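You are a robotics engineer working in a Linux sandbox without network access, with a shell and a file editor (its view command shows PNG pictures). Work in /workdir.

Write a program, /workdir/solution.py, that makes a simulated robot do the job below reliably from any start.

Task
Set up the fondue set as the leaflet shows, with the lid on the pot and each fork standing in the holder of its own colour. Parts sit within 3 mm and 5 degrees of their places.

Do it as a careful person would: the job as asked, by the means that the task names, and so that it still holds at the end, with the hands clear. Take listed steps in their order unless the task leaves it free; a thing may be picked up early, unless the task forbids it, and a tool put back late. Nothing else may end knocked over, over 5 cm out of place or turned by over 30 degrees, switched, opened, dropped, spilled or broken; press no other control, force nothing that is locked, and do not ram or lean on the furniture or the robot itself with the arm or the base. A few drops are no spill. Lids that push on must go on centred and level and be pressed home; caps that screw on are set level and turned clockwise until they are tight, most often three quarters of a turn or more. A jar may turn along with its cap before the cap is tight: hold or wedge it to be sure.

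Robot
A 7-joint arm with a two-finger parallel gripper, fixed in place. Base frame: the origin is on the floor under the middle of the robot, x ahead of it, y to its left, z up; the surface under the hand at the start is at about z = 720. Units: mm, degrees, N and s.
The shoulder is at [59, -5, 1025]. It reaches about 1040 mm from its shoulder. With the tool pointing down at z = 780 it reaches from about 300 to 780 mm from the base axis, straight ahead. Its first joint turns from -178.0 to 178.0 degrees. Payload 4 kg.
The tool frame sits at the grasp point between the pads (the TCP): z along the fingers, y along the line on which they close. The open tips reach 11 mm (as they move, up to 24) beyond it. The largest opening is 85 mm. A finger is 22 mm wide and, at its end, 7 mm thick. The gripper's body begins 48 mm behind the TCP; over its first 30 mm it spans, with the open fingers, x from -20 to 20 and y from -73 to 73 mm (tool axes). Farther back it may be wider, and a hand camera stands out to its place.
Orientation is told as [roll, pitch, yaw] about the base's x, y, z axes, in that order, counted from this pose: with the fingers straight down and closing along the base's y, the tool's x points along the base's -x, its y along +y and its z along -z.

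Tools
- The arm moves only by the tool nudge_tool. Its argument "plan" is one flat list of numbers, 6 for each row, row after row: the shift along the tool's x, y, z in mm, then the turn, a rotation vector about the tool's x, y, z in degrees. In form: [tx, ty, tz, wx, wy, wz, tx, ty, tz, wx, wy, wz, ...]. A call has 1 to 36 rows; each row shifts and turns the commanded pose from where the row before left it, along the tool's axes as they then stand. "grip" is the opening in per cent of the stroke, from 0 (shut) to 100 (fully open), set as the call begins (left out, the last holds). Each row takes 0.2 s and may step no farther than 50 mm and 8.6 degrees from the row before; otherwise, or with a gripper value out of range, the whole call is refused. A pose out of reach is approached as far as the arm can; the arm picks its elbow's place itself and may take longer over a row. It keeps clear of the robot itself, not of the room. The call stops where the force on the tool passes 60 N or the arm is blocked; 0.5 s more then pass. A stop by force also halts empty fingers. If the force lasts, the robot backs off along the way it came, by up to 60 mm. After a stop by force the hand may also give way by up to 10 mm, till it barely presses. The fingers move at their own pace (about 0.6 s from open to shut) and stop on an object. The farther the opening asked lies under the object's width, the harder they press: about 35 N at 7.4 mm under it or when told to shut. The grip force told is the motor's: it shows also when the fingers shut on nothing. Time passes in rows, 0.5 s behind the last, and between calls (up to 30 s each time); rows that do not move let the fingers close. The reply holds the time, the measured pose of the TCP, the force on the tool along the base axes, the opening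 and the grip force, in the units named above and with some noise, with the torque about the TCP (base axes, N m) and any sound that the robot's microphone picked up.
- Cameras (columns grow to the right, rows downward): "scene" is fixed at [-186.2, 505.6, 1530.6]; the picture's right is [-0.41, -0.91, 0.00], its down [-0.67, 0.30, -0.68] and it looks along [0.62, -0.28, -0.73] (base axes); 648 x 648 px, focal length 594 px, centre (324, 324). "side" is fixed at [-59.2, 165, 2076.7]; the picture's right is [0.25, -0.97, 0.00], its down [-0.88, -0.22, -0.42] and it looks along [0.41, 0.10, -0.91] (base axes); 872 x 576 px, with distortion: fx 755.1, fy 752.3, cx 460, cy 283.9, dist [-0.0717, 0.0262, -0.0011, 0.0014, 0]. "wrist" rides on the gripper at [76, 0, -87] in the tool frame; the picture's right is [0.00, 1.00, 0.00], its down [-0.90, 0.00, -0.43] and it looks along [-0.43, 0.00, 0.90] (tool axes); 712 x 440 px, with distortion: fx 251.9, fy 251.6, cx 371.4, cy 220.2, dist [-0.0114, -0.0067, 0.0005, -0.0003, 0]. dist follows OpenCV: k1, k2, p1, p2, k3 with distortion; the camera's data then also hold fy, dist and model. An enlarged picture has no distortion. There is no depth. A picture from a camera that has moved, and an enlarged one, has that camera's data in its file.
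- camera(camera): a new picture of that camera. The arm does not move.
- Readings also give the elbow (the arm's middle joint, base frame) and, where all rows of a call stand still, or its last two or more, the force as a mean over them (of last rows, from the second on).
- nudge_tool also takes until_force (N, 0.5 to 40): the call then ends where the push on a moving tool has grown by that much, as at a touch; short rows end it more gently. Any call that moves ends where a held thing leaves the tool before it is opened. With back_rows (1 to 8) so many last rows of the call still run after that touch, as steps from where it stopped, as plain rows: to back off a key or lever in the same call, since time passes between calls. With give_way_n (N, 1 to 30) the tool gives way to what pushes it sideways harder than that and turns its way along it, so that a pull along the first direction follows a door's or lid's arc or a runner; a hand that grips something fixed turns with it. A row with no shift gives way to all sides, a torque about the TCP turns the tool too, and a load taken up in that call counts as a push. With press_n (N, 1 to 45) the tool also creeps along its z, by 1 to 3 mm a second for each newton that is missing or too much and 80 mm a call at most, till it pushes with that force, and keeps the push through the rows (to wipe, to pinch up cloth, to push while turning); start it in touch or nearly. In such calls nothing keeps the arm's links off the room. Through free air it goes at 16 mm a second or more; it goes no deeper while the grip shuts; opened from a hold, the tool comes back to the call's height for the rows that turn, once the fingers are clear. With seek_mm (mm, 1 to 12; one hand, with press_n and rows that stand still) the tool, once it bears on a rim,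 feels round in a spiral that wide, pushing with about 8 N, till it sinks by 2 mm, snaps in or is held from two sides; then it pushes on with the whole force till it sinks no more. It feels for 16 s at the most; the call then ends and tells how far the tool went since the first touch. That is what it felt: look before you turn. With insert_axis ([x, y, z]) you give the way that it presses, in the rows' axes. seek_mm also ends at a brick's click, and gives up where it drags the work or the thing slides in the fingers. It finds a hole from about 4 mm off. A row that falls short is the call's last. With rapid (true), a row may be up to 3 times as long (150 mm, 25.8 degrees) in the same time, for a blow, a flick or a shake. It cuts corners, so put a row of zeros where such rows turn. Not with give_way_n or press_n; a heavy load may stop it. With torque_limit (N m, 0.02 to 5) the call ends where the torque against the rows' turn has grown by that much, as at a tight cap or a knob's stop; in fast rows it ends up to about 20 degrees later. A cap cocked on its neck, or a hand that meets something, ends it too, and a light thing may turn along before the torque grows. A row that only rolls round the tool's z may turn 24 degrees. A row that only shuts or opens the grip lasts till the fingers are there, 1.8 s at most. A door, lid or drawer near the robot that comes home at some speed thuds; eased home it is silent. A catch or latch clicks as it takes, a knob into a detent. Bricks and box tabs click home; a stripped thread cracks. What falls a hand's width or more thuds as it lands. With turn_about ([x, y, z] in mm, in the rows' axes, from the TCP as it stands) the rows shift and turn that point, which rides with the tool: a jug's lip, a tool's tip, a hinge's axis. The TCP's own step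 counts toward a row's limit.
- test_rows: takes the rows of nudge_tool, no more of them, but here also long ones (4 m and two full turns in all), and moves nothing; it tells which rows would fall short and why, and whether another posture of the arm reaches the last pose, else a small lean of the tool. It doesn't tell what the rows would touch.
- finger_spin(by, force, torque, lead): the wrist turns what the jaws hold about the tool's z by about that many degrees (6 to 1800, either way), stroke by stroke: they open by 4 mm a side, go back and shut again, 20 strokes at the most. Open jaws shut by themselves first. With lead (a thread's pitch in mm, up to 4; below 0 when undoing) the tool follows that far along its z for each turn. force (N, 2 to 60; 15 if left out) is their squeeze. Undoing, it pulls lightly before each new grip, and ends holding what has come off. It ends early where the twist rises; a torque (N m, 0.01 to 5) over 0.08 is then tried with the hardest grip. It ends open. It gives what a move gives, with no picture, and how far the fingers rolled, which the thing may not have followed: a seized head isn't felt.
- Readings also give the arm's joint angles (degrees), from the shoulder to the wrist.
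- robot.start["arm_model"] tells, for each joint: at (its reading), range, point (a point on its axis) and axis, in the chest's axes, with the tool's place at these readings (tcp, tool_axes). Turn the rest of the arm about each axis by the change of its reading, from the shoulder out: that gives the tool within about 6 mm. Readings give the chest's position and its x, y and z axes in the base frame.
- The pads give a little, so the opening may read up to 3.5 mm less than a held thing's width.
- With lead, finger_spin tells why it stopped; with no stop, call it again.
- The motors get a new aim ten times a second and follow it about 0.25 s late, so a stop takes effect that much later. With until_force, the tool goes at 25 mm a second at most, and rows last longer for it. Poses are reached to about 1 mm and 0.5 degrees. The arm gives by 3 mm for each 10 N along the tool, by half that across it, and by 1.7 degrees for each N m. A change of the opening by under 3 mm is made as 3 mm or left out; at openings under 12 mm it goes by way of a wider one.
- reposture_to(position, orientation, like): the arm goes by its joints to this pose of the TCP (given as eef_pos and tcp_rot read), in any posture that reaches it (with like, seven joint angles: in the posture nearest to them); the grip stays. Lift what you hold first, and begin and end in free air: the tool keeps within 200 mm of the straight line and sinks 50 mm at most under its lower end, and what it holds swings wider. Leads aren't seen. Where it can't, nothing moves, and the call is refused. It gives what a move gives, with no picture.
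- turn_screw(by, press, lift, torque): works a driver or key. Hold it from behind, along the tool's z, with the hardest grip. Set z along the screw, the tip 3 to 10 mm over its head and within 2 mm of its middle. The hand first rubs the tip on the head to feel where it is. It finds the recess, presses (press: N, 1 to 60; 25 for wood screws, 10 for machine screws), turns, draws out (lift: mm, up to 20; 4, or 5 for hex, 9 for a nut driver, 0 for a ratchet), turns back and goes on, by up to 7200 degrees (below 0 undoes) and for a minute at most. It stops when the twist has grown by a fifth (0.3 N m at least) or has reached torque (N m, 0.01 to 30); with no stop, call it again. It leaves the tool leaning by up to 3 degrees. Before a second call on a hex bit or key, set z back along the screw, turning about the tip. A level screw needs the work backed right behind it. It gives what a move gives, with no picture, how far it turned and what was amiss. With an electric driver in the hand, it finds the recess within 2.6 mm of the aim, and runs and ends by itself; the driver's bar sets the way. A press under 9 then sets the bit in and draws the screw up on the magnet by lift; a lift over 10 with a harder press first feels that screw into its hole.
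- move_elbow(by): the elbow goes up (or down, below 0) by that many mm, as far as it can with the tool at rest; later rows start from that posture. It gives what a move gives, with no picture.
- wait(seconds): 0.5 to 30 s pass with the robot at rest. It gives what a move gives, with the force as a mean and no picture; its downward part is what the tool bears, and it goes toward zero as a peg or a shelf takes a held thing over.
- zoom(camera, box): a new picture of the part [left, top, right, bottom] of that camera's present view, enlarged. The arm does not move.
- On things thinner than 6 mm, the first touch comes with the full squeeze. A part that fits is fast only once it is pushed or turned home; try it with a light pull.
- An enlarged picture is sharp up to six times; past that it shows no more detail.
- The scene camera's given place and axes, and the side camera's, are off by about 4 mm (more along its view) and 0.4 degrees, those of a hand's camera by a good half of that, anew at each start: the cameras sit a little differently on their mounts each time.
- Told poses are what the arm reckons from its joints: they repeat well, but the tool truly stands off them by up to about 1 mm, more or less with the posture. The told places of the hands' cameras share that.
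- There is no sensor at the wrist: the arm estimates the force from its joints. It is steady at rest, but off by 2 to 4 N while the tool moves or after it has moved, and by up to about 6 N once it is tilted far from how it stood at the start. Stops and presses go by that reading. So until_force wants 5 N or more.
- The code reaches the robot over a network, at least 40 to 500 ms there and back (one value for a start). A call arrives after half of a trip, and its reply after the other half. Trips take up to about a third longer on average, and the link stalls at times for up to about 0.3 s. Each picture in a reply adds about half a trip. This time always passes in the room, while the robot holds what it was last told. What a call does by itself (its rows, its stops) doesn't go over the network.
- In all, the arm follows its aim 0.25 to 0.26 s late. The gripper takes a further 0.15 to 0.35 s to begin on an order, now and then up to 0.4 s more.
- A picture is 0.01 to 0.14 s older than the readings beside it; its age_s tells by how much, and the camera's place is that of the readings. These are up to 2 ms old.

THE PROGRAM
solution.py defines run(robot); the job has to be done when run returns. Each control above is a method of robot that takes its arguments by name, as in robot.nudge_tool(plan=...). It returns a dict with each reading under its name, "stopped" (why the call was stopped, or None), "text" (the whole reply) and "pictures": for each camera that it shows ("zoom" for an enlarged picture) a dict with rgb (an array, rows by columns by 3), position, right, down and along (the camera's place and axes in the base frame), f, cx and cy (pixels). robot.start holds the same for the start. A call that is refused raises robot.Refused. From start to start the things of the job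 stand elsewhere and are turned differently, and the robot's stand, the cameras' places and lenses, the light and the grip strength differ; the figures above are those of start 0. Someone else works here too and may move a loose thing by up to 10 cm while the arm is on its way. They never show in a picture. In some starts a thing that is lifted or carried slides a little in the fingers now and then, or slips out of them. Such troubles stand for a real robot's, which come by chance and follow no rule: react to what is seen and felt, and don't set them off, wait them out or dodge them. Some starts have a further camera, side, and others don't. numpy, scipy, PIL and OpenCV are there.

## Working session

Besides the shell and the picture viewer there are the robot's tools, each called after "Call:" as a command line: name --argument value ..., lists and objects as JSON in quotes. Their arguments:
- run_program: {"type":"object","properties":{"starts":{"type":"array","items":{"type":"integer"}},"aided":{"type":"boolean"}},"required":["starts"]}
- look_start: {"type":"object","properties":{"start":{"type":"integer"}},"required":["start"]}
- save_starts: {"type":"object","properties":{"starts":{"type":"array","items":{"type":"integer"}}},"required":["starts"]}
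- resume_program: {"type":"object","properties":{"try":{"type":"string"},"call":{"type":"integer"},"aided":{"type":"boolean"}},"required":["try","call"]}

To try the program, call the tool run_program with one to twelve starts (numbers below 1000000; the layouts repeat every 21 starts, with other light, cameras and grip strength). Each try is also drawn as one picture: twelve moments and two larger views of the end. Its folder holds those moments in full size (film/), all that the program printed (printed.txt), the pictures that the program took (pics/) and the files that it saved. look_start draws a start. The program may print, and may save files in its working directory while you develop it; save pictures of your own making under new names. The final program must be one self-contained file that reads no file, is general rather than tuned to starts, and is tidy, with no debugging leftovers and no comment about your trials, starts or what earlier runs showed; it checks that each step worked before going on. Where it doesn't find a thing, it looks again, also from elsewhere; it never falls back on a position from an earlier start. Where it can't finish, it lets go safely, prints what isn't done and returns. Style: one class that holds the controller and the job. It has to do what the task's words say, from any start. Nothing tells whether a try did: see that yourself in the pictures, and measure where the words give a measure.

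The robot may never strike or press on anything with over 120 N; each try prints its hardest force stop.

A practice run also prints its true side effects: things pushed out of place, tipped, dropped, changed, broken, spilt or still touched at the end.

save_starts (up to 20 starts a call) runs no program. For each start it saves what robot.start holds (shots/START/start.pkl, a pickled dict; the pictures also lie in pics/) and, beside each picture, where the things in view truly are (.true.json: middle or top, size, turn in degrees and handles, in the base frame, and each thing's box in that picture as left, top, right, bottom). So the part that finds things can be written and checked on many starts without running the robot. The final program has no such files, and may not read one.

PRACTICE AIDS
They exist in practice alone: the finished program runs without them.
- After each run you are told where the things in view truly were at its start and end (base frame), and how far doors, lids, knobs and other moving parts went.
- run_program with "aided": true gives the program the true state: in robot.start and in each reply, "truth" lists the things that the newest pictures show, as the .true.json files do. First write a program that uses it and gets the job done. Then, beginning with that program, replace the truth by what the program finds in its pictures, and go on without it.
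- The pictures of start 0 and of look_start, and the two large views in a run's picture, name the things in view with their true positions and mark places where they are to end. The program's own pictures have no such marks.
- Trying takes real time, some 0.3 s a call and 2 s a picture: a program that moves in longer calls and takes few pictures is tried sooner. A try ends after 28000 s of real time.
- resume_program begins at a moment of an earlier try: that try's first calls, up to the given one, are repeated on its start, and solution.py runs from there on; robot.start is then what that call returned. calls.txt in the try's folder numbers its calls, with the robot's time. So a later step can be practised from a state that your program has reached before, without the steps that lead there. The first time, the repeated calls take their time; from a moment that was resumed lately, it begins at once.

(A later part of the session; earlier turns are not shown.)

```bash
cd /workdir && ls && cat src/a_geometry.py
```

```text
base_ex.py
cal0.npy
dev.py
m1.py
m2.py
m3.py
m4.py
m5.py
m6.py
m7.py
m8.py
mont.py
ov.py
pics
runs
shots
solution.py
src
start0
t1.py
v
vis.py
"""Sets up the fondue set: burner, legs, ring, pot, lid and forks, in the leaflet's order.

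Every thing is modelled from a few turned or extruded solids. The models are found in the hand
camera's pictures, fitted to their edges, and also serve to keep the hand clear of the other things.
Poses are 4 x 4 matrices in the robot's base frame; units are mm, degrees and N.
"""
import os, pickle, time  # DEV
from functools import lru_cache
from types import SimpleNamespace

import cv2
import numpy as np
from numpy.linalg import inv, norm
from scipy.optimize import linear_sum_assignment
from scipy.spatial import cKDTree
from scipy.spatial.transform import Rotation

# ---------------------------------------------------------------- poses

UP = np.array([0.0, 0.0, 1.0])


def shift(x=0.0, y=0.0, z=0.0):
    pose = np.eye(4)
    pose[:3, 3] = x, y, z
    return pose


def turn(axes, degrees):
    pose = np.eye(4)
    pose[:3, :3] = Rotation.from_euler(axes, degrees, degrees=True).as_matrix()
    return pose


def motion(step):
    """The pose of a shift (mm) and a rotation vector (degrees)."""
    pose = shift(*step[:3])
    pose[:3, :3] = Rotation.from_rotvec(step[3:6], degrees=True).as_matrix()
    return pose


def step_of(pose):
    return np.r_[pose[:3, 3], Rotation.from_matrix(pose[:3, :3]).as_rotvec(degrees=True)]


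def apply(pose, points):
    return np.asarray(points, float) @ pose[:3, :3].T + pose[:3, 3]


def unit(vectors):
    return vectors / (norm(vectors, axis=-1, keepdims=True) + 1e-12)


def wrap(degrees, period=360.0):
    return (degrees + period / 2) % period - period / 2


def bearing(vector):
    return np.degrees(np.arctan2(vector[1], vector[0]))


def heading(degrees):
    return turn("z", degrees)[:3, 0]


def angle_between(a, b):
    return np.degrees(np.arctan2(norm(np.cross(a, b)), a @ b))


def swing(a, b):
    """The shortest turn that takes direction a to direction b."""
    return motion(np.r_[0, 0, 0, unit(np.cross(a, b)) * angle_between(a, b)])


def tilt_of(pose):
    return angle_between(pose[:3, 2], UP)


def yaw_of(pose):
    return bearing((swing(pose[:3, 2], UP) @ pose)[:3, 0])


def level(position, yaw=0.0):
    return shift(*position) @ turn("z", yaw)


def raised(pose, height):
    return shift(z=height) @ pose


FINGERS_DOWN = turn("y", 180)


def hand_pose(position, yaw, lean=0.0):
    """The tool pointing down, leaning its fingers toward the camera's side by lean."""
    return level(position, yaw) @ FINGERS_DOWN @ turn("y", lean)


# ---------------------------------------------------------------- solids


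def solid(outline, half, frame, tint, seen):
    """An outline turned about z (half is None), or extruded along z by half to either side."""
    corners = np.array(outline, float)
    sides = np.roll(corners, -1, 0) - corners
    if np.sum(corners[:, 0] * sides[:, 1] - corners[:, 1] * sides[:, 0]) < 0:
        return solid(corners[::-1], half, frame, tint, seen)
    body = SimpleNamespace(corners=corners, sides=sides, normals=unit(sides[:, ::-1] * [1, -1]), half=half,
                           frame=np.eye(4) if frame is None else frame, tint=tint, seen=seen)
    skin = skin_of(body)
    body.skin = apply(body.frame, skin)
    body.centre = (body.skin.min(0) + body.skin.max(0)) / 2
    body.radius = norm(body.skin - body.centre, axis=1).max() + 1
    return body


def lathe(outline, tint=None, frame=None, seen=True):
    return solid(outline, None, frame, tint, seen)


def prism(outline, half, tint=None, frame=None, seen=True):
    return solid(outline, half, frame, tint, seen)


def tube(inner, outer, low, high, tint=None, frame=None, seen=True):
    return lathe([(inner, low), (outer, low), (outer, high), (inner, high)], tint, frame, seen)


def box(xs, ys, zs, tint=None, frame=np.eye(4), seen=True):
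    outline = [(xs[0], ys[0]), (xs[1], ys[0]), (xs[1], ys[1]), (xs[0], ys[1])]
    return prism(outline, abs(zs[1] - zs[0]) / 2, tint, frame @ shift(z=np.mean(zs)), seen)


def spread(length, spacing, least=1, most=200):
    count = int(np.clip(np.ceil(length / spacing), least, most))
    return (np.arange(count) + 0.5) / count


def encloses(body, points):
    a, b = body.corners, body.corners + body.sides
    x, y = points[:, :1], points[:, 1:2]
    crossing = a[:, 0] + (y - a[:, 1]) * body.sides[:, 0] / (body.sides[:, 1] + 1e-12)
    return (((a[:, 1] > y) != (b[:, 1] > y)) & (x < crossing)).sum(1) % 2 == 1


def skin_of(body):
    """Points spread over the surface, in the solid's own frame."""
    spacing = max(3.0, np.ptp(body.corners, axis=0).max() / 40)
    rim = np.vstack([corner + np.outer(np.linspace(0, 1, int(norm(side) / spacing) + 2)[:-1], side)
                     for corner, side in zip(body.corners, body.sides)])
    if body.half is None:
        rounds = [(r, z, 2 * np.pi * spread(2 * np.pi * r, spacing, most=300)) for r, z in rim]
        return np.vstack([np.c_[r * np.cos(a), r * np.sin(a), np.full(len(a), z)] for r, z, a in rounds])
    low, high = body.corners.min(0), body.corners.max(0)
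    grid = np.mgrid[low[0] + 1:high[0]:spacing, low[1] + 1:high[1]:spacing].reshape(2, -1).T
    face = grid[encloses(body, grid)]
    layers = [(rim, z) for z in np.linspace(-body.half, body.half, int(2 * body.half / spacing) + 2)]
    return np.vstack([np.c_[flat, np.full(len(flat), z)]
                      for flat, z in layers + [(face, -body.half), (face, body.half)]])


def first_hit(body, eye, rays):
    """How far each ray from the eye runs before it meets the solid, all in the solid's own frame."""
    (x0, y0), (dx, dy) = body.corners.T, body.sides.T
    with np.errstate(divide="ignore", invalid="ignore"):
        if body.half is None:
            flat = np.abs(dy) < 1e-9
            slope = np.where(flat, 0, dx / dy)
            start, growth = x0 + slope * (eye[2] - y0), slope * rays[:, 2:]
            a = np.sum(rays[:, :2] ** 2, 1)[:, None] - growth ** 2
            b = (rays[:, :2] @ eye[:2])[:, None] - start * growth
            root = np.sqrt(b * b - a * (eye[:2] @ eye[:2] - start ** 2))
            runs = np.where(flat, (y0 - eye[2]) / rays[:, 2:], np.stack([-b - root, -b + root]) / a)
            radius = np.hypot(eye[0] + runs * rays[:, :1], eye[1] + runs * rays[:, 1:2])
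            share = np.where(flat, (radius - x0) / dx, (eye[2] + runs * rays[:, 2:] - y0) / dy)
            return np.where((share >= 0) & (share <= 1) & (runs > 0), runs, np.inf).min((0, 2))
        cross = rays[:, :1] * dy - rays[:, 1:2] * dx
        runs = ((x0 - eye[0]) * dy - (y0 - eye[1]) * dx) / cross
        share = ((x0 - eye[0]) * rays[:, 1:2] - (y0 - eye[1]) * rays[:, :1]) / cross
        met = (share >= 0) & (share <= 1) & (runs > 0) & (np.abs(eye[2] + runs * rays[:, 2:]) <= body.half)
        cap = (np.copysign(body.half, eye[2]) - eye[2]) / rays[:, 2]
        capped = (cap > 0) & encloses(body, eye[:2] + cap[:, None] * rays[:, :2])
        return np.minimum(np.where(met, runs, np.inf).min(1), np.where(capped, cap, np.inf))


def in_sight(points, eye, things):
    """Which points the eye sees past the things, given as (solids, pose)."""
    rays, lengths = unit(points - eye), norm(points - eye, axis=1)
    free = np.ones(len(points), bool)
    for solids, pose in things:
        for body in solids:
            offset = apply(pose, body.centre) - eye
            near = free & (offset @ offset - (rays @ offset) ** 2 < body.radius ** 2)
            if near.any():
                back = inv(pose @ body.frame)
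                free[near] = first_hit(body, apply(back, eye), rays[near] @ back[:3, :3].T) > lengths[near] - 0.6
    return free


def edges_of(body, eye):
    """The creases and outlines that the eye may see, as rows of point, direction and weight."""
    found = []

    def add(points, direction, one, other):
        sight = eye - points
        front = np.sum(sight * one, 1) > 0, np.sum(sight * other, 1) > 0
        crease = np.sum(np.atleast_2d(one * other), 1) < 0.93
        weight = np.where(front[0] != front[1], 1.0, np.where(front[0] & crease, 0.6, 0.0))
        found.append(np.c_[points, np.broadcast_to(direction, points.shape), weight][weight > 0])

    for corner, side, normal, before in zip(body.corners, body.sides, body.normals, np.roll(body.normals, 1, 0)):
        along = corner + np.outer(spread(norm(side), 2.5, most=30), side)
        if body.half is not None:
            normal, before = np.r_[normal, 0], np.r_[before, 0]
            for sign in (-1, 1):
                add(np.c_[along, np.full(len(along), sign * body.half)], unit(np.r_[side, 0]), normal, sign * UP)
            heights = (2 * spread(2 * body.half, 2.5, most=30) - 1) * body.half
            add(np.r_[corner, 0] + np.outer(heights, UP), UP, normal, before)
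            continue
        if corner[0] > 0.5:
            a = 2 * np.pi * spread(2 * np.pi * corner[0], 2.5, 10, 96)
            out = np.c_[np.cos(a), np.sin(a), 0 * a]
            add(corner[0] * out + corner[1] * UP, np.cross(UP, out),
                normal[0] * out + normal[1] * UP, before[0] * out + before[1] * UP)
        if normal[0] > 0.1 and norm(side) > 2.4:
            cosine = (corner[0] + normal[1] / normal[0] * (corner[1] - eye[2])) / (np.hypot(*eye[:2]) + 1e-9)
            for sign in (-1, 1) if abs(cosine) < 1 else ():
                out = heading(bearing(eye) + sign * np.degrees(np.arccos(cosine)))
                points = np.outer(along[:, 0], out) + np.outer(along[:, 1], UP)
                found.append(np.c_[points, np.tile(np.r_[unit(side[0] * out + side[1] * UP), 1], (len(points), 1))])
    return np.vstack(found)


def visible_edges(solids, pose, eye, others=()):
    """Points, directions and weights of a thing's edges in sight of the eye."""
    found = []
    for body in solids:
        if body.seen:
            frame = pose @ body.frame
            rows = edges_of(body, apply(inv(frame), eye))
            found.append(np.c_[apply(frame, rows[:, :3]), rows[:, 3:6] @ frame[:3, :3].T, rows[:, 6]])
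    rows = np.vstack(found)
    rows = rows[in_sight(rows[:, :3], eye, [(solids, pose), *others])]
    return rows[:, :3], rows[:, 3:6], rows[:, 6]


def visible_tints(solids, pose, eye, others=()):
    """For each tint of a thing, the points of that tint in sight of the eye."""
    found = {}
    for tint in dict.fromkeys(body.tint for body in solids if body.tint):
        points = apply(pose, np.vstack([body.skin for body in solids if body.tint == tint]))
        points = points[::len(points) // 1500 + 1]
        found[tint] = points[in_sight(points, eye, [(solids, pose), *others])]
    return found


def cloud_of(solids):
    return np.vstack([body.skin for body in solids])
```

```bash
cd /workdir && cat src/b_models.py
```

```text
# ---------------------------------------------------------------- the kit and the hand

UPRIGHT = turn("x", 90)
PLATE_TOP = 9.2
HOLDER_TOP = 59.0
HOLDERS = [level(102 * heading(a)) for a in (-50, -25, 0, 230, 205, 180)]
SOCKETS = [level(62 * heading(a) + PLATE_TOP * UP, a) for a in (270, 30, 150)]
POCKETS = [shift(0, y, 11) for y in (-52, 0, 52)]
BLOCK_HOLES = [shift(x, y, 46) for x in (-43, 0, 43) for y in (-22, 22)]
FORK_TINTS = ("red", "orange", "yellow", "green", "blue", "white")
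FORK_LENGTH = 165.0


def socket(frame, tint, length, width, height):
    walls = [box((s * length, s * (length + 4)), (-width - 4, width + 4), (0, height), tint, frame, False)
             for s in (-1, 1)]
    return walls + [box((-length, length), (s * width, s * (width + 4)), (0, height), tint, frame, False)
                    for s in (-1, 1)]


def fork_solids(tint):
    handle = [(0, 90), (3.6, 90), (6.2, 99), (6.5, 161), (4.5, 165), (0, 165)]
    return [lathe(handle, tint), tube(0, 2.4, 22, 90), tube(0, 2.6, 0, 22, seen=False)]


SOLIDS = {
    "base": [tube(0, 117.9, 0, PLATE_TOP, "iron"),
             lathe([(27.4, PLATE_TOP), (31.9, PLATE_TOP), (31.9, 16.2), (29.5, 16.2), (27.4, 14)], "iron"),
             *[lathe([(4, PLATE_TOP), (8.9, PLATE_TOP), (8.9, HOLDER_TOP), (6.55, HOLDER_TOP), (4, 56)], None, at)
               for at in HOLDERS],
             *[wall for at in SOCKETS for wall in socket(at, None, 8.2, 5.2, 18)]],
    "cup": [lathe([(0, 0), (25.5, 0), (27, 1.5), (27, 26.7), (25.8, 28), (24.3, 28), (23, 25.5), (23, 3), (0, 3)])],
    "tin": [lathe([(0, 0), (21, 0), (22.5, 1.5), (22.5, 34.5), (21, 36), (0, 36)]), tube(0, 18.45, 36, 36.2, "gel")],
    "collar": [lathe([(23, 0), (26.6, 0), (26.6, 12.5), (25, 17), (12, 17), (12, 9), (23, 9)], "brass")],
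    "leg": [prism([(-6.4, 0), (6.4, 0), (8, 2), (8, 20), (13.3, 32), (23.6, 48), (25.5, 62), (18.5, 76), (18.5, 85),
                   (1.3, 85), (3.8, 77), (11.8, 62), (10, 48), (-1.5, 32), (-8, 20), (-8, 2)], 5, "iron", UPRIGHT),
            lathe([(0, 85), (3.5, 85), (3.5, 93.7), (1, 98), (0, 98)], "iron", shift(10))],
    "ring": [lathe([(51, 0), (64, 0), (64, 10), (53.2, 10), (51, 7.8)], "iron"),
             *[tube(4, 10.3, 0, 10, "iron", level(72 * heading(a))) for a in (30, 150, 270)]],
    "pot": [lathe([(0, 6), (58.5, 6), (63, 12), (65.5, 35), (66, 62), (63, 62), (62.5, 35), (59, 13), (0, 13)]),
            tube(0, 50.5, 0, 6), tube(0, 52, 13, 13.5, "cream", seen=False),
            *[prism([(64, -17.5), (83, -14.5), (86, -11.5), (86, 11.5), (83, 14.5), (64, 17.5)], 3.7, "red",
                    level(49.8 * UP, a)) for a in (0, 180)]],
    "lid": [lathe([(0, 6), (66, 6), (66, 9), (50, 14), (20, 18), (0, 18)], "red"), tube(0, 61, 0, 6),
            lathe([(0, 18), (8, 18), (8, 27), (14.8, 29.5), (14.8, 38), (12.6, 40), (0, 40)], "iron")],
    "rack": [box((-30, 30), (-75, 75), (0, 10.5), "wood"),
             *[wall for at in POCKETS for wall in socket(at, None, 8.8, 5.8, 14)]],
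    "block": [box((-60, 60), (-36, 36), (0, 46), "wood"), *[tube(0, 4.2, 0, 0.1, None, at) for at in BLOCK_HOLES]],
    "leaflet": [box((-210, 210), (0, 25), (0, 1), "paper"), box((-210, 210), (-25, 0), (0, 1), "table", seen=False),
                box((-210, 210), (0, 2), (0, 320), None, turn("x", -22), False)],
    "fork": fork_solids(None),
    **{tint + " fork": fork_solids(tint) for tint in FORK_TINTS},
}

# How a thing is looked for on the table: the height of its telling face, and the turn after which it repeats.
FACES = {"base": (PLATE_TOP, 0), "cup": (28, 0), "tin": (36, 0), "collar": (17, 0), "ring": (10, 120),
         "pot": (58, 180), "lid": (9, 0), "rack": (10.5, 180), "block": (46, 180), "leaflet": (1, 360)}

# Hue and its tolerance, range of saturation, and range of brightness against the table's.
TINTS = {"table": (140, 35, 0.14, 0.45, -9, 9), "iron": (0, 180, 0, 0.22, -9, -0.4),
         "paper": (0, 180, 0, 0.12, -0.45, 9), "white": (0, 180, 0, 0.15, -0.8, 9),
         "cream": (-68, 40, 0.06, 0.3, -0.6, 9), "wood": (-58, 25, 0.17, 0.6, -1.3, 9),
         "brass": (-78, 22, 0.3, 9, -9, 9), "gel": (166, 20, 0.3, 9, -9, 9),
         "red": (-2, 19, 0.3, 9, -9, 9), "orange": (-42, 20, 0.3, 9, -9, 9), "yellow": (-82, 19, 0.45, 9, -9, 9),
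         "green": (-146, 30, 0.25, 9, -9, 9), "blue": (122, 22, 0.38, 9, -9, 9)}
TABLE_CHROMA = np.array([-0.20, 0.17])

MOUNT = shift(75.6, 0, -87.4) @ turn("zy", [90, -25.5])
SHOULDER = np.array([60.0, 0.0, 1025.0])
WRIST_LENGTH = 309.5
ARM_REACH = 720.0
FULL_OPENING = 85.0

HAND_BODY = [box((-20, 20), (-42, 42), (-100, -48)), tube(0, 40, -320, -100)]
HAND_FITTINGS = [box((-56, -30), (-18, 18), (-123, -84)), box((38, 80), (-46, 46), (-168, -140)),
                 box((62, 99), (-20, 20), (-117, -82))]


def finger_reach(opening):
    """How far the tips stand beyond the TCP."""
    return np.sqrt(57.15 ** 2 - (opening / 2 - 6.2) ** 2) - 33.15


@lru_cache(maxsize=None)
def hand_solids(opening):
    h, t = opening / 2, finger_reach(opening)
    knuckle = np.array([60 + 0.17 * opening, -68 - 0.29 * opening])
    pad = [(h, t), (h + 7, t), (h + 7, t - 6), (h + 13, t - 8), (h + 13, t - 38), (h, t - 38)]
    link = [(h + 1, t - 38), (h + 14, t - 38), (h + 32, t - 47), knuckle, knuckle - [8, 8], (30, -96), (6, -72)]
    sides = [turn("xz", [90, 90 * sign]) for sign in (-1, 1)]
    return HAND_BODY + [prism(part, half, None, side) for side in sides for part, half in ((pad, 11), (link, 16))]


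@lru_cache(maxsize=None)
def hand_cloud(opening):
    return thinned(cloud_of(hand_solids(opening) + HAND_FITTINGS), 5.0)


@lru_cache(maxsize=None)
def thing_cloud(kind):
    return thinned(cloud_of(SOLIDS[kind]), 3.0)


def thinned(points, cell):
    return points[np.unique(np.floor(points / cell), axis=0, return_index=True)[1]]
```

```bash
cd /workdir && cat src/c_vision.py dev.py t1.py
```

```text
# ---------------------------------------------------------------- pictures


def view_of(picture, camera, hand=()):
    """A picture with the pose of its camera, and the hand where that may hide things."""
    rgb = picture["rgb"].astype(np.float32)
    tones = cv2.GaussianBlur(np.sqrt(rgb + 8), (0, 0), 0.7)
    grain = np.median(norm(tones[::3, 2:] - tones[::3, :-2], axis=2))
    logs = np.log(cv2.GaussianBlur(rgb, (0, 0), 1.0) + 6)
    colour = np.dstack([logs[..., 0] - logs[..., 1], logs[..., 2] - logs[..., 1], logs.mean(2)])
    return SimpleNamespace(camera=camera, hand=list(hand), tones=tones, colour=colour, grain=max(grain, 0.04),
                           rgb=picture["rgb"],  # DEV
                           **lens_of(picture))


def lens_of(picture):
    return dict(focal=np.array([picture["f"], picture.get("fy", picture["f"])]),
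                centre=np.array([picture["cx"], picture["cy"]]) - 0.5,
                dist=picture.get("dist", np.zeros(5)), size=np.array(picture["rgb"].shape[1::-1]))


def told_camera(picture):
    pose = shift(*picture["position"])
    pose[:3, :3] = Rotation.from_matrix(np.c_[picture["right"], picture["down"], picture["along"]]).as_matrix()
    return pose


def project(view, points):
    """The pixels of the points, and which of them lie in the picture."""
    local = apply(inv(view.camera), points)
    depth = np.maximum(local[..., 2], 1.0)
    x, y = local[..., 0] / depth, local[..., 1] / depth
    k1, k2, p1, p2, k3 = view.dist
    r = np.minimum(x * x + y * y, 3.0)
    gain = 1 + r * (k1 + r * (k2 + r * k3))
    pixels = view.centre + view.focal * np.stack([x * gain + 2 * p1 * x * y + p2 * (r + 2 * x * x),
                                                  y * gain + 2 * p2 * x * y + p1 * (r + 2 * y * y)], -1)
    return pixels, (local[..., 2] > 1) & np.all((pixels > 1) & (pixels < view.size - 2), -1)


def sample(image, pixels):
    grid = pixels.astype(np.float32)
    values = cv2.remap(image, grid if grid.ndim == 3 else grid[None], None, cv2.INTER_LINEAR,
                       borderMode=cv2.BORDER_REPLICATE)
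    return values if grid.ndim == 3 else values[0]


def has_tint(colour, tint):
    hue, tolerance, pale, deep, dark, bright = TINTS[tint]
    a, b, light = np.moveaxis(colour, -1, 0)
    saturation = np.hypot(a, b)
    return ((np.abs(wrap(np.degrees(np.arctan2(b, a)) - hue)) <= tolerance)
            & (saturation >= pale) & (saturation <= deep) & (light >= dark) & (light <= bright))


def table_colour(view):
    """The table is the bluest large surface in a wide view."""
    colour = cv2.blur(view.colour, (9, 9))[::4, ::4].reshape(-1, 3)
    blueness = colour[:, 1] - colour[:, 0]
    return np.median(colour[blueness > np.percentile(blueness, 92) - 0.12], 0)


def balance(view, table):
    """Takes the colour cast out of a view, and counts its brightness from the table's."""
    view.colour -= np.r_[table[:2] - TABLE_CHROMA, table[2]].astype(np.float32)
    thin = view.colour[::4, ::4]
    lights = thin[has_tint(thin, "table"), 2]
    if len(lights) > 0.08 * thin[..., 2].size:
        view.colour[..., 2] -= np.percentile(lights, 60)
    return view


def colours_at(points, views, things):
    """The colours that the views show at those of the points that are in sight."""
    found = [np.zeros((0, 3))]
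    for view in views:
        pixels, inside = project(view, points)
        inside &= in_sight(points, view.camera[:3, 3], [*things, *view.hand])
        if inside.any():
            found.append(sample(view.colour, pixels[inside]))
    return np.vstack(found)


def tint_share(kind, pose, views, others=()):
    """The share of a thing's tinted surface that the views show in that tint."""
    matches = []
    for tint in dict.fromkeys(body.tint for body in SOLIDS[kind] if body.tint):
        points = apply(pose, cloud_of([body for body in SOLIDS[kind] if body.tint == tint]))
        colours = colours_at(points[::len(points) // 1500 + 1], views, [(SOLIDS[kind], pose), *others])
        matches.extend(has_tint(colours, tint))
    return float(np.mean(matches)) if matches else 1.0


def flat_maps(views, grid, tints):
    """Edge directions and tints on a level grid, as the mean of the views that show each cell."""
    maps, count = np.zeros((2 + len(tints), *grid.shape[:2]), np.float32), np.zeros(grid.shape[:2], np.float32)
    for view in views:
        pixels, shown = project(view, grid)
        coarse = grid[::4, ::4]
        free = in_sight(coarse.reshape(-1, 3), view.camera[:3, 3], view.hand).reshape(coarse.shape[:2])
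        free = cv2.erode(free.astype(np.uint8), np.ones((3, 3), np.uint8))
        shown &= cv2.resize(free, grid.shape[1::-1], interpolation=cv2.INTER_NEAREST) > 0
        tones, colour = sample(view.tones, pixels), sample(view.colour, pixels)
        gx, gy = cv2.Sobel(tones, cv2.CV_32F, 1, 0) / 4, cv2.Sobel(tones, cv2.CV_32F, 0, 1) / 4
        energy = np.sum(gx * gx + gy * gy, 2) + 0.8
        layers = [np.sum(gy * gy - gx * gx, 2) / energy, -2 * np.sum(gx * gy, 2) / energy]
        maps += shown * np.array(layers + [has_tint(colour, tint) for tint in tints], np.float32)
        count += shown
    return maps / np.maximum(count, 1)


def search(kind, rest, face, period, views, centre, reach, cell=2.0):
    """The likeliest places of a thing that lies as rest says, its telling face at the height face.

    Returns (score, pose) pairs, the best first.
    """
    solids, eye = SOLIDS[kind], np.array([0.3, 0.2, 1e5])
    points, directions, _ = visible_edges(solids, rest, eye)
    on_face = (np.abs(points[:, 2] - face) < 7) & (np.abs(directions[:, 2]) < 0.5)
    points, directions = points[on_face], directions[on_face]
    tints = visible_tints(solids, rest, eye)
    steps = np.arange(-reach, reach, cell)
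    grid = np.dstack([*np.meshgrid(centre[0] + steps, centre[1] + steps), np.full((len(steps),) * 2, face)])
    maps = flat_maps(views, grid, tints)
    span = norm(points[:, :2], axis=1).max()
    half = int(max(norm(p[:, :2], axis=1).max(initial=0) for p in [points, *tints.values()]) / cell) + 2

    def response(layer, where, values):
        kernel = np.zeros((2 * half + 1,) * 2, np.float32)
        cells = np.round(where[:, :2] / cell).astype(int) + half
        np.add.at(kernel, (cells[:, 1], cells[:, 0]), values / max(len(where), 1))
        return cv2.filter2D(layer, -1, kernel, borderType=cv2.BORDER_CONSTANT)

    best, best_yaw = np.full(grid.shape[:2], -1.0), np.zeros(grid.shape[:2])
    for yaw in np.arange(0, period, max(3.0, np.degrees(2.5 * cell / span))) if period else [0.0]:
        spin = turn("z", yaw)
        doubled = 2 * np.radians(bearing(directions.T) + yaw)
        score = sum(response(layer, apply(spin, points), part(doubled)) for layer, part in zip(maps, (np.cos, np.sin)))
        shares = [response(layer, apply(spin, where), 1.0) for layer, where in zip(maps[2:], tints.values())]
        score = score * (0.15 + 0.85 * np.mean(shares, 0)) if shares else score
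        best_yaw[score > best] = yaw
        best = np.maximum(best, score)
    found = []
    for _ in range(6):
        row, column = np.unravel_index(best.argmax(), best.shape)
        found.append((best[row, column], level([*grid[row, column, :2], 0], best_yaw[row, column]) @ rest))
        cv2.circle(best, (int(column), int(row)), int(min(span, 40) / cell), -1.0, -1)
    return found


def trace(kind, pose, view, others, reach):
    """Looks across each visible edge of a thing for the edges in the picture, up to reach mm to either side.

    Returns rows of point, direction of the search, weight, pixel size, six offsets and their six strengths.
    """
    eye = view.camera[:3, 3]
    points, directions, weights = visible_edges(SOLIDS[kind], pose, eye, [*others, *view.hand])
    across = np.cross(unit(points - eye), directions)
    keep = project(view, points)[1] & (norm(across, axis=1) > 0.15)
    if not keep.any():
        return np.zeros((0, 20))
    points, across, weights = points[keep], unit(across[keep]), weights[keep]
    pixel = np.median(apply(inv(view.camera), points)[:, 2]) / view.focal[0]
    count = int(reach / pixel) + 5
    offsets = np.arange(-count, count + 1) * pixel
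    line = points[:, None] + offsets[:, None] * across[:, None]
    along = 1.5 * pixel * np.cross(across, unit(points - eye))[:, None]
    middle, shown = project(view, line)
    beside = project(view, line + along)[0] - middle
    tones = [sample(view.tones, middle + k * beside) for k in (-1, 0, 1)]
    mean = sum(tones) / 3
    slope = norm(mean[:, 2:] - mean[:, :-2], axis=2) * shown[:, 1:-1]
    oblique = norm(tones[2] - tones[0], axis=2)[:, 2:-2] / 1.5
    before, peak, after = slope[:, :-2], slope[:, 1:-1], slope[:, 2:]
    excess = np.maximum(peak - 0.7 * oblique - 1.5 * view.grain, 0) * ((peak > before) & (peak >= after))
    places = offsets[2:-2] + pixel * np.clip((before - after) / np.minimum(2 * (before - 2 * peak + after), -1e-6), -1, 1)
    top = np.argsort(-excess, 1)[:, :6]
    strengths = np.take_along_axis(excess / (excess + 0.35), top, 1)
    return np.c_[points, across, weights, np.full(len(points), pixel), np.take_along_axis(places, top, 1), strengths]


def levers(rows, frame):
    """How far each traced edge goes across itself for a unit step (mm, degree) along or about the frame's axes."""
    across = rows[:, 3:6]
    return np.c_[across @ frame[:3, :3], np.radians(np.cross(rows[:, :3] - frame[:3, 3], across) @ frame[:3, :3])]


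def agreement(rows, moved, blur):
    """For each edge, moved across by moved: how well the picture bears it out, and where it shows it."""
    gaps = rows[:, 8:14] - moved[:, None]
    votes = rows[:, 14:] * np.exp(-0.5 * (gaps / np.maximum(blur, 0.8 * rows[:, 7:8])) ** 2)
    best = votes.argmax(1)[:, None]
    return np.take_along_axis(votes, best, 1)[:, 0], np.take_along_axis(rows[:, 8:14], best, 1)[:, 0]


def scatter_step(rows, arms, so_far, reach, blur):
    """The step, in units of the prior's spread, that best lays the edges on the picture's: by random search."""
    rows, arms = rows[::len(rows) // 500 + 1], arms[::len(rows) // 500 + 1]
    offsets = np.arange(-reach, reach, blur / 2)
    table = np.array([agreement(rows, np.full(len(rows), s), blur)[0] for s in offsets]).T
    table = np.pad(table * (rows[:, 6] / rows[:, 6].sum())[:, None], ((0, 0), (1, 1))).astype(np.float32)
    shape = np.linalg.cholesky(inv(np.eye(6) + arms.T @ arms / len(arms) / (0.4 * reach) ** 2))
    random, steps = np.random.default_rng(0), np.zeros((1, 6))
    for width in (1.2, 0.5, 0.25, 0.12):
        tries = steps[random.integers(len(steps), size=1200)] + width * random.normal(size=(1200, 6)) @ shape.T
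        steps = np.vstack([steps, tries])
        cells = np.clip(((steps @ arms.T + reach) / (blur / 2) + 1.5).astype(int), 0, table.shape[1] - 1)
        score = 120 * table[np.arange(len(rows)), cells].sum(1) - 0.5 * np.sum((so_far + steps) ** 2, 1)
        steps = steps[np.argsort(-score)[:25]]
    return steps[0]


def settle_step(rows, arms, so_far, blur):
    """The same by reweighted least squares, for a model that already lies close."""
    step = np.zeros(arms.shape[1])
    trust = min(1.0, 120 / len(rows)) / 0.2 ** 2
    for _ in range(10):
        votes, places = agreement(rows, arms @ step, blur)
        weighted = arms.T * (trust * votes * rows[:, 6])
        step = np.linalg.solve(weighted @ arms + np.eye(len(step)), weighted @ places - so_far)
    return step


def fit(kind, guess, views, slack, others=(), frame=None, reach=6.0):
    """Fits a thing to the edges in the views. It may stand off the guess by about slack along and about the
    frame's axes. Returns its pose, and the share of its edges that the pictures bear out.
    """
    frame, slack = guess if frame is None else frame, np.array(slack, float)
    total, pose, support = np.zeros(6), guess, 0.0
    rounds = [(reach, reach / 6), (reach / 2, reach / 12)] if reach > 3 else []
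    for span, blur in rounds + [(2.0, 0.35), (1.0, None), (0.8, None)]:
        rows = np.vstack([trace(kind, pose, view, others, span) for view in views])
        if len(rows) < 12:
            return guess, 0.0
        arms = levers(rows, shift(*frame[:3, :3] @ (total * slack)[:3]) @ frame) * slack
        step = scatter_step(rows, arms, total, span, blur) if blur else settle_step(rows, arms, total, 0.3)
        total = total + step
        pose = frame @ motion(total * slack) @ inv(frame) @ guess
        support = np.average(agreement(rows, arms @ step, 0.35)[0], weights=rows[:, 6])
    return pose, support


import glob,json,pickle,time,sys,cv2,numpy as np
exec(''.join(open(f).read() for f in sorted(glob.glob('src/[abc]_*.py'))))
np.set_printoptions(precision=2,suppress=True,linewidth=160)
def truth(s):
    T={}
    for t in max((json.load(open(f))['things'] for f in glob.glob(f'shots/{s}/pics/*.true.json')),key=len): T.setdefault(t['name'],[]).append(t)
    return T
def oldview(f,mount=MOUNT,opening=85):
    d=pickle.load(open(f,'rb')); p=d['pic']; tool=told_camera(p)@inv(MOUNT); tool[:3,3]=d['pos']
    v=view_of(p,tool@mount,[(hand_solids(opening),tool)]); v.tool=tool; return v
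def overlay(v,items,others=(),sc=1):
    im=(255*(v.rgb/255.)**0.7).astype(np.uint8); im=cv2.resize(im,None,fx=sc,fy=sc,interpolation=cv2.INTER_CUBIC)
    for kind,T in items:
        P,_,w=visible_edges(SOLIDS[kind] if isinstance(kind,str) else kind,T,v.camera[:3,3],[*others,*v.hand] if isinstance(kind,str) else [])
        px,ok=project(v,P)
        for u,ww in zip(px[ok],w[ok]): cv2.circle(im,tuple(int(round(((c+.5)*sc-.5)*16)) for c in u),9,(255,0,255) if ww>.9 else (0,255,0),-1,cv2.LINE_AA,4)
    return im
def show(f,ims,cols=2):
    h=max(i.shape[0] for i in ims); w=max(i.shape[1] for i in ims); rows=(len(ims)+cols-1)//cols
    M=np.zeros((rows*h,cols*w,3),np.uint8)
    for k,i in enumerate(ims):
        r,c=divmod(k,cols); M[r*h:r*h+i.shape[0],c*w:c*w+i.shape[1]]=i
    cv2.imwrite(f,M[...,::-1])
from dev import *
print(MOUNT)
names={'base':'fondue stand base','cup':'burner cup','tin':'fuel tin','collar':'flame collar','ring':'pot ring','pot':'fondue pot','lid':'pot lid','rack':'bowed leg','block':'red fondue fork','leaflet':'fondue stand base'}
for d in sorted(glob.glob('runs/00[89]_*')):
    s=int(d.split('start')[1]); T=truth(s); V=[oldview(f'{d}/sv{k}.pkl') for k in range(3)]
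    tc=table_colour(V[1]); V=[balance(v,tc) for v in V]; B=T['fondue stand base'][0]['centre']; print(s,tc); out=[]
    t=time.time()
    for k,(h,per) in FACES.items():
        c=search(k,shift(z=720),720+h,per,V,B,480,cell=2 if k!='leaflet' else 4); tr=np.mean([x['centre'] for x in T[names[k]]],0)
        out.append(f"{k} {norm(c[0][1][:2,3]-tr[:2]):.0f}mm {c[0][0]:.2f}/{c[1][0]:.2f} y{wrap(yaw_of(c[0][1])-T[names[k]][0]['yaw'],per or 1e-9):.0f}")
    print('  ',' | '.join(out),round(time.time()-t,1))
```

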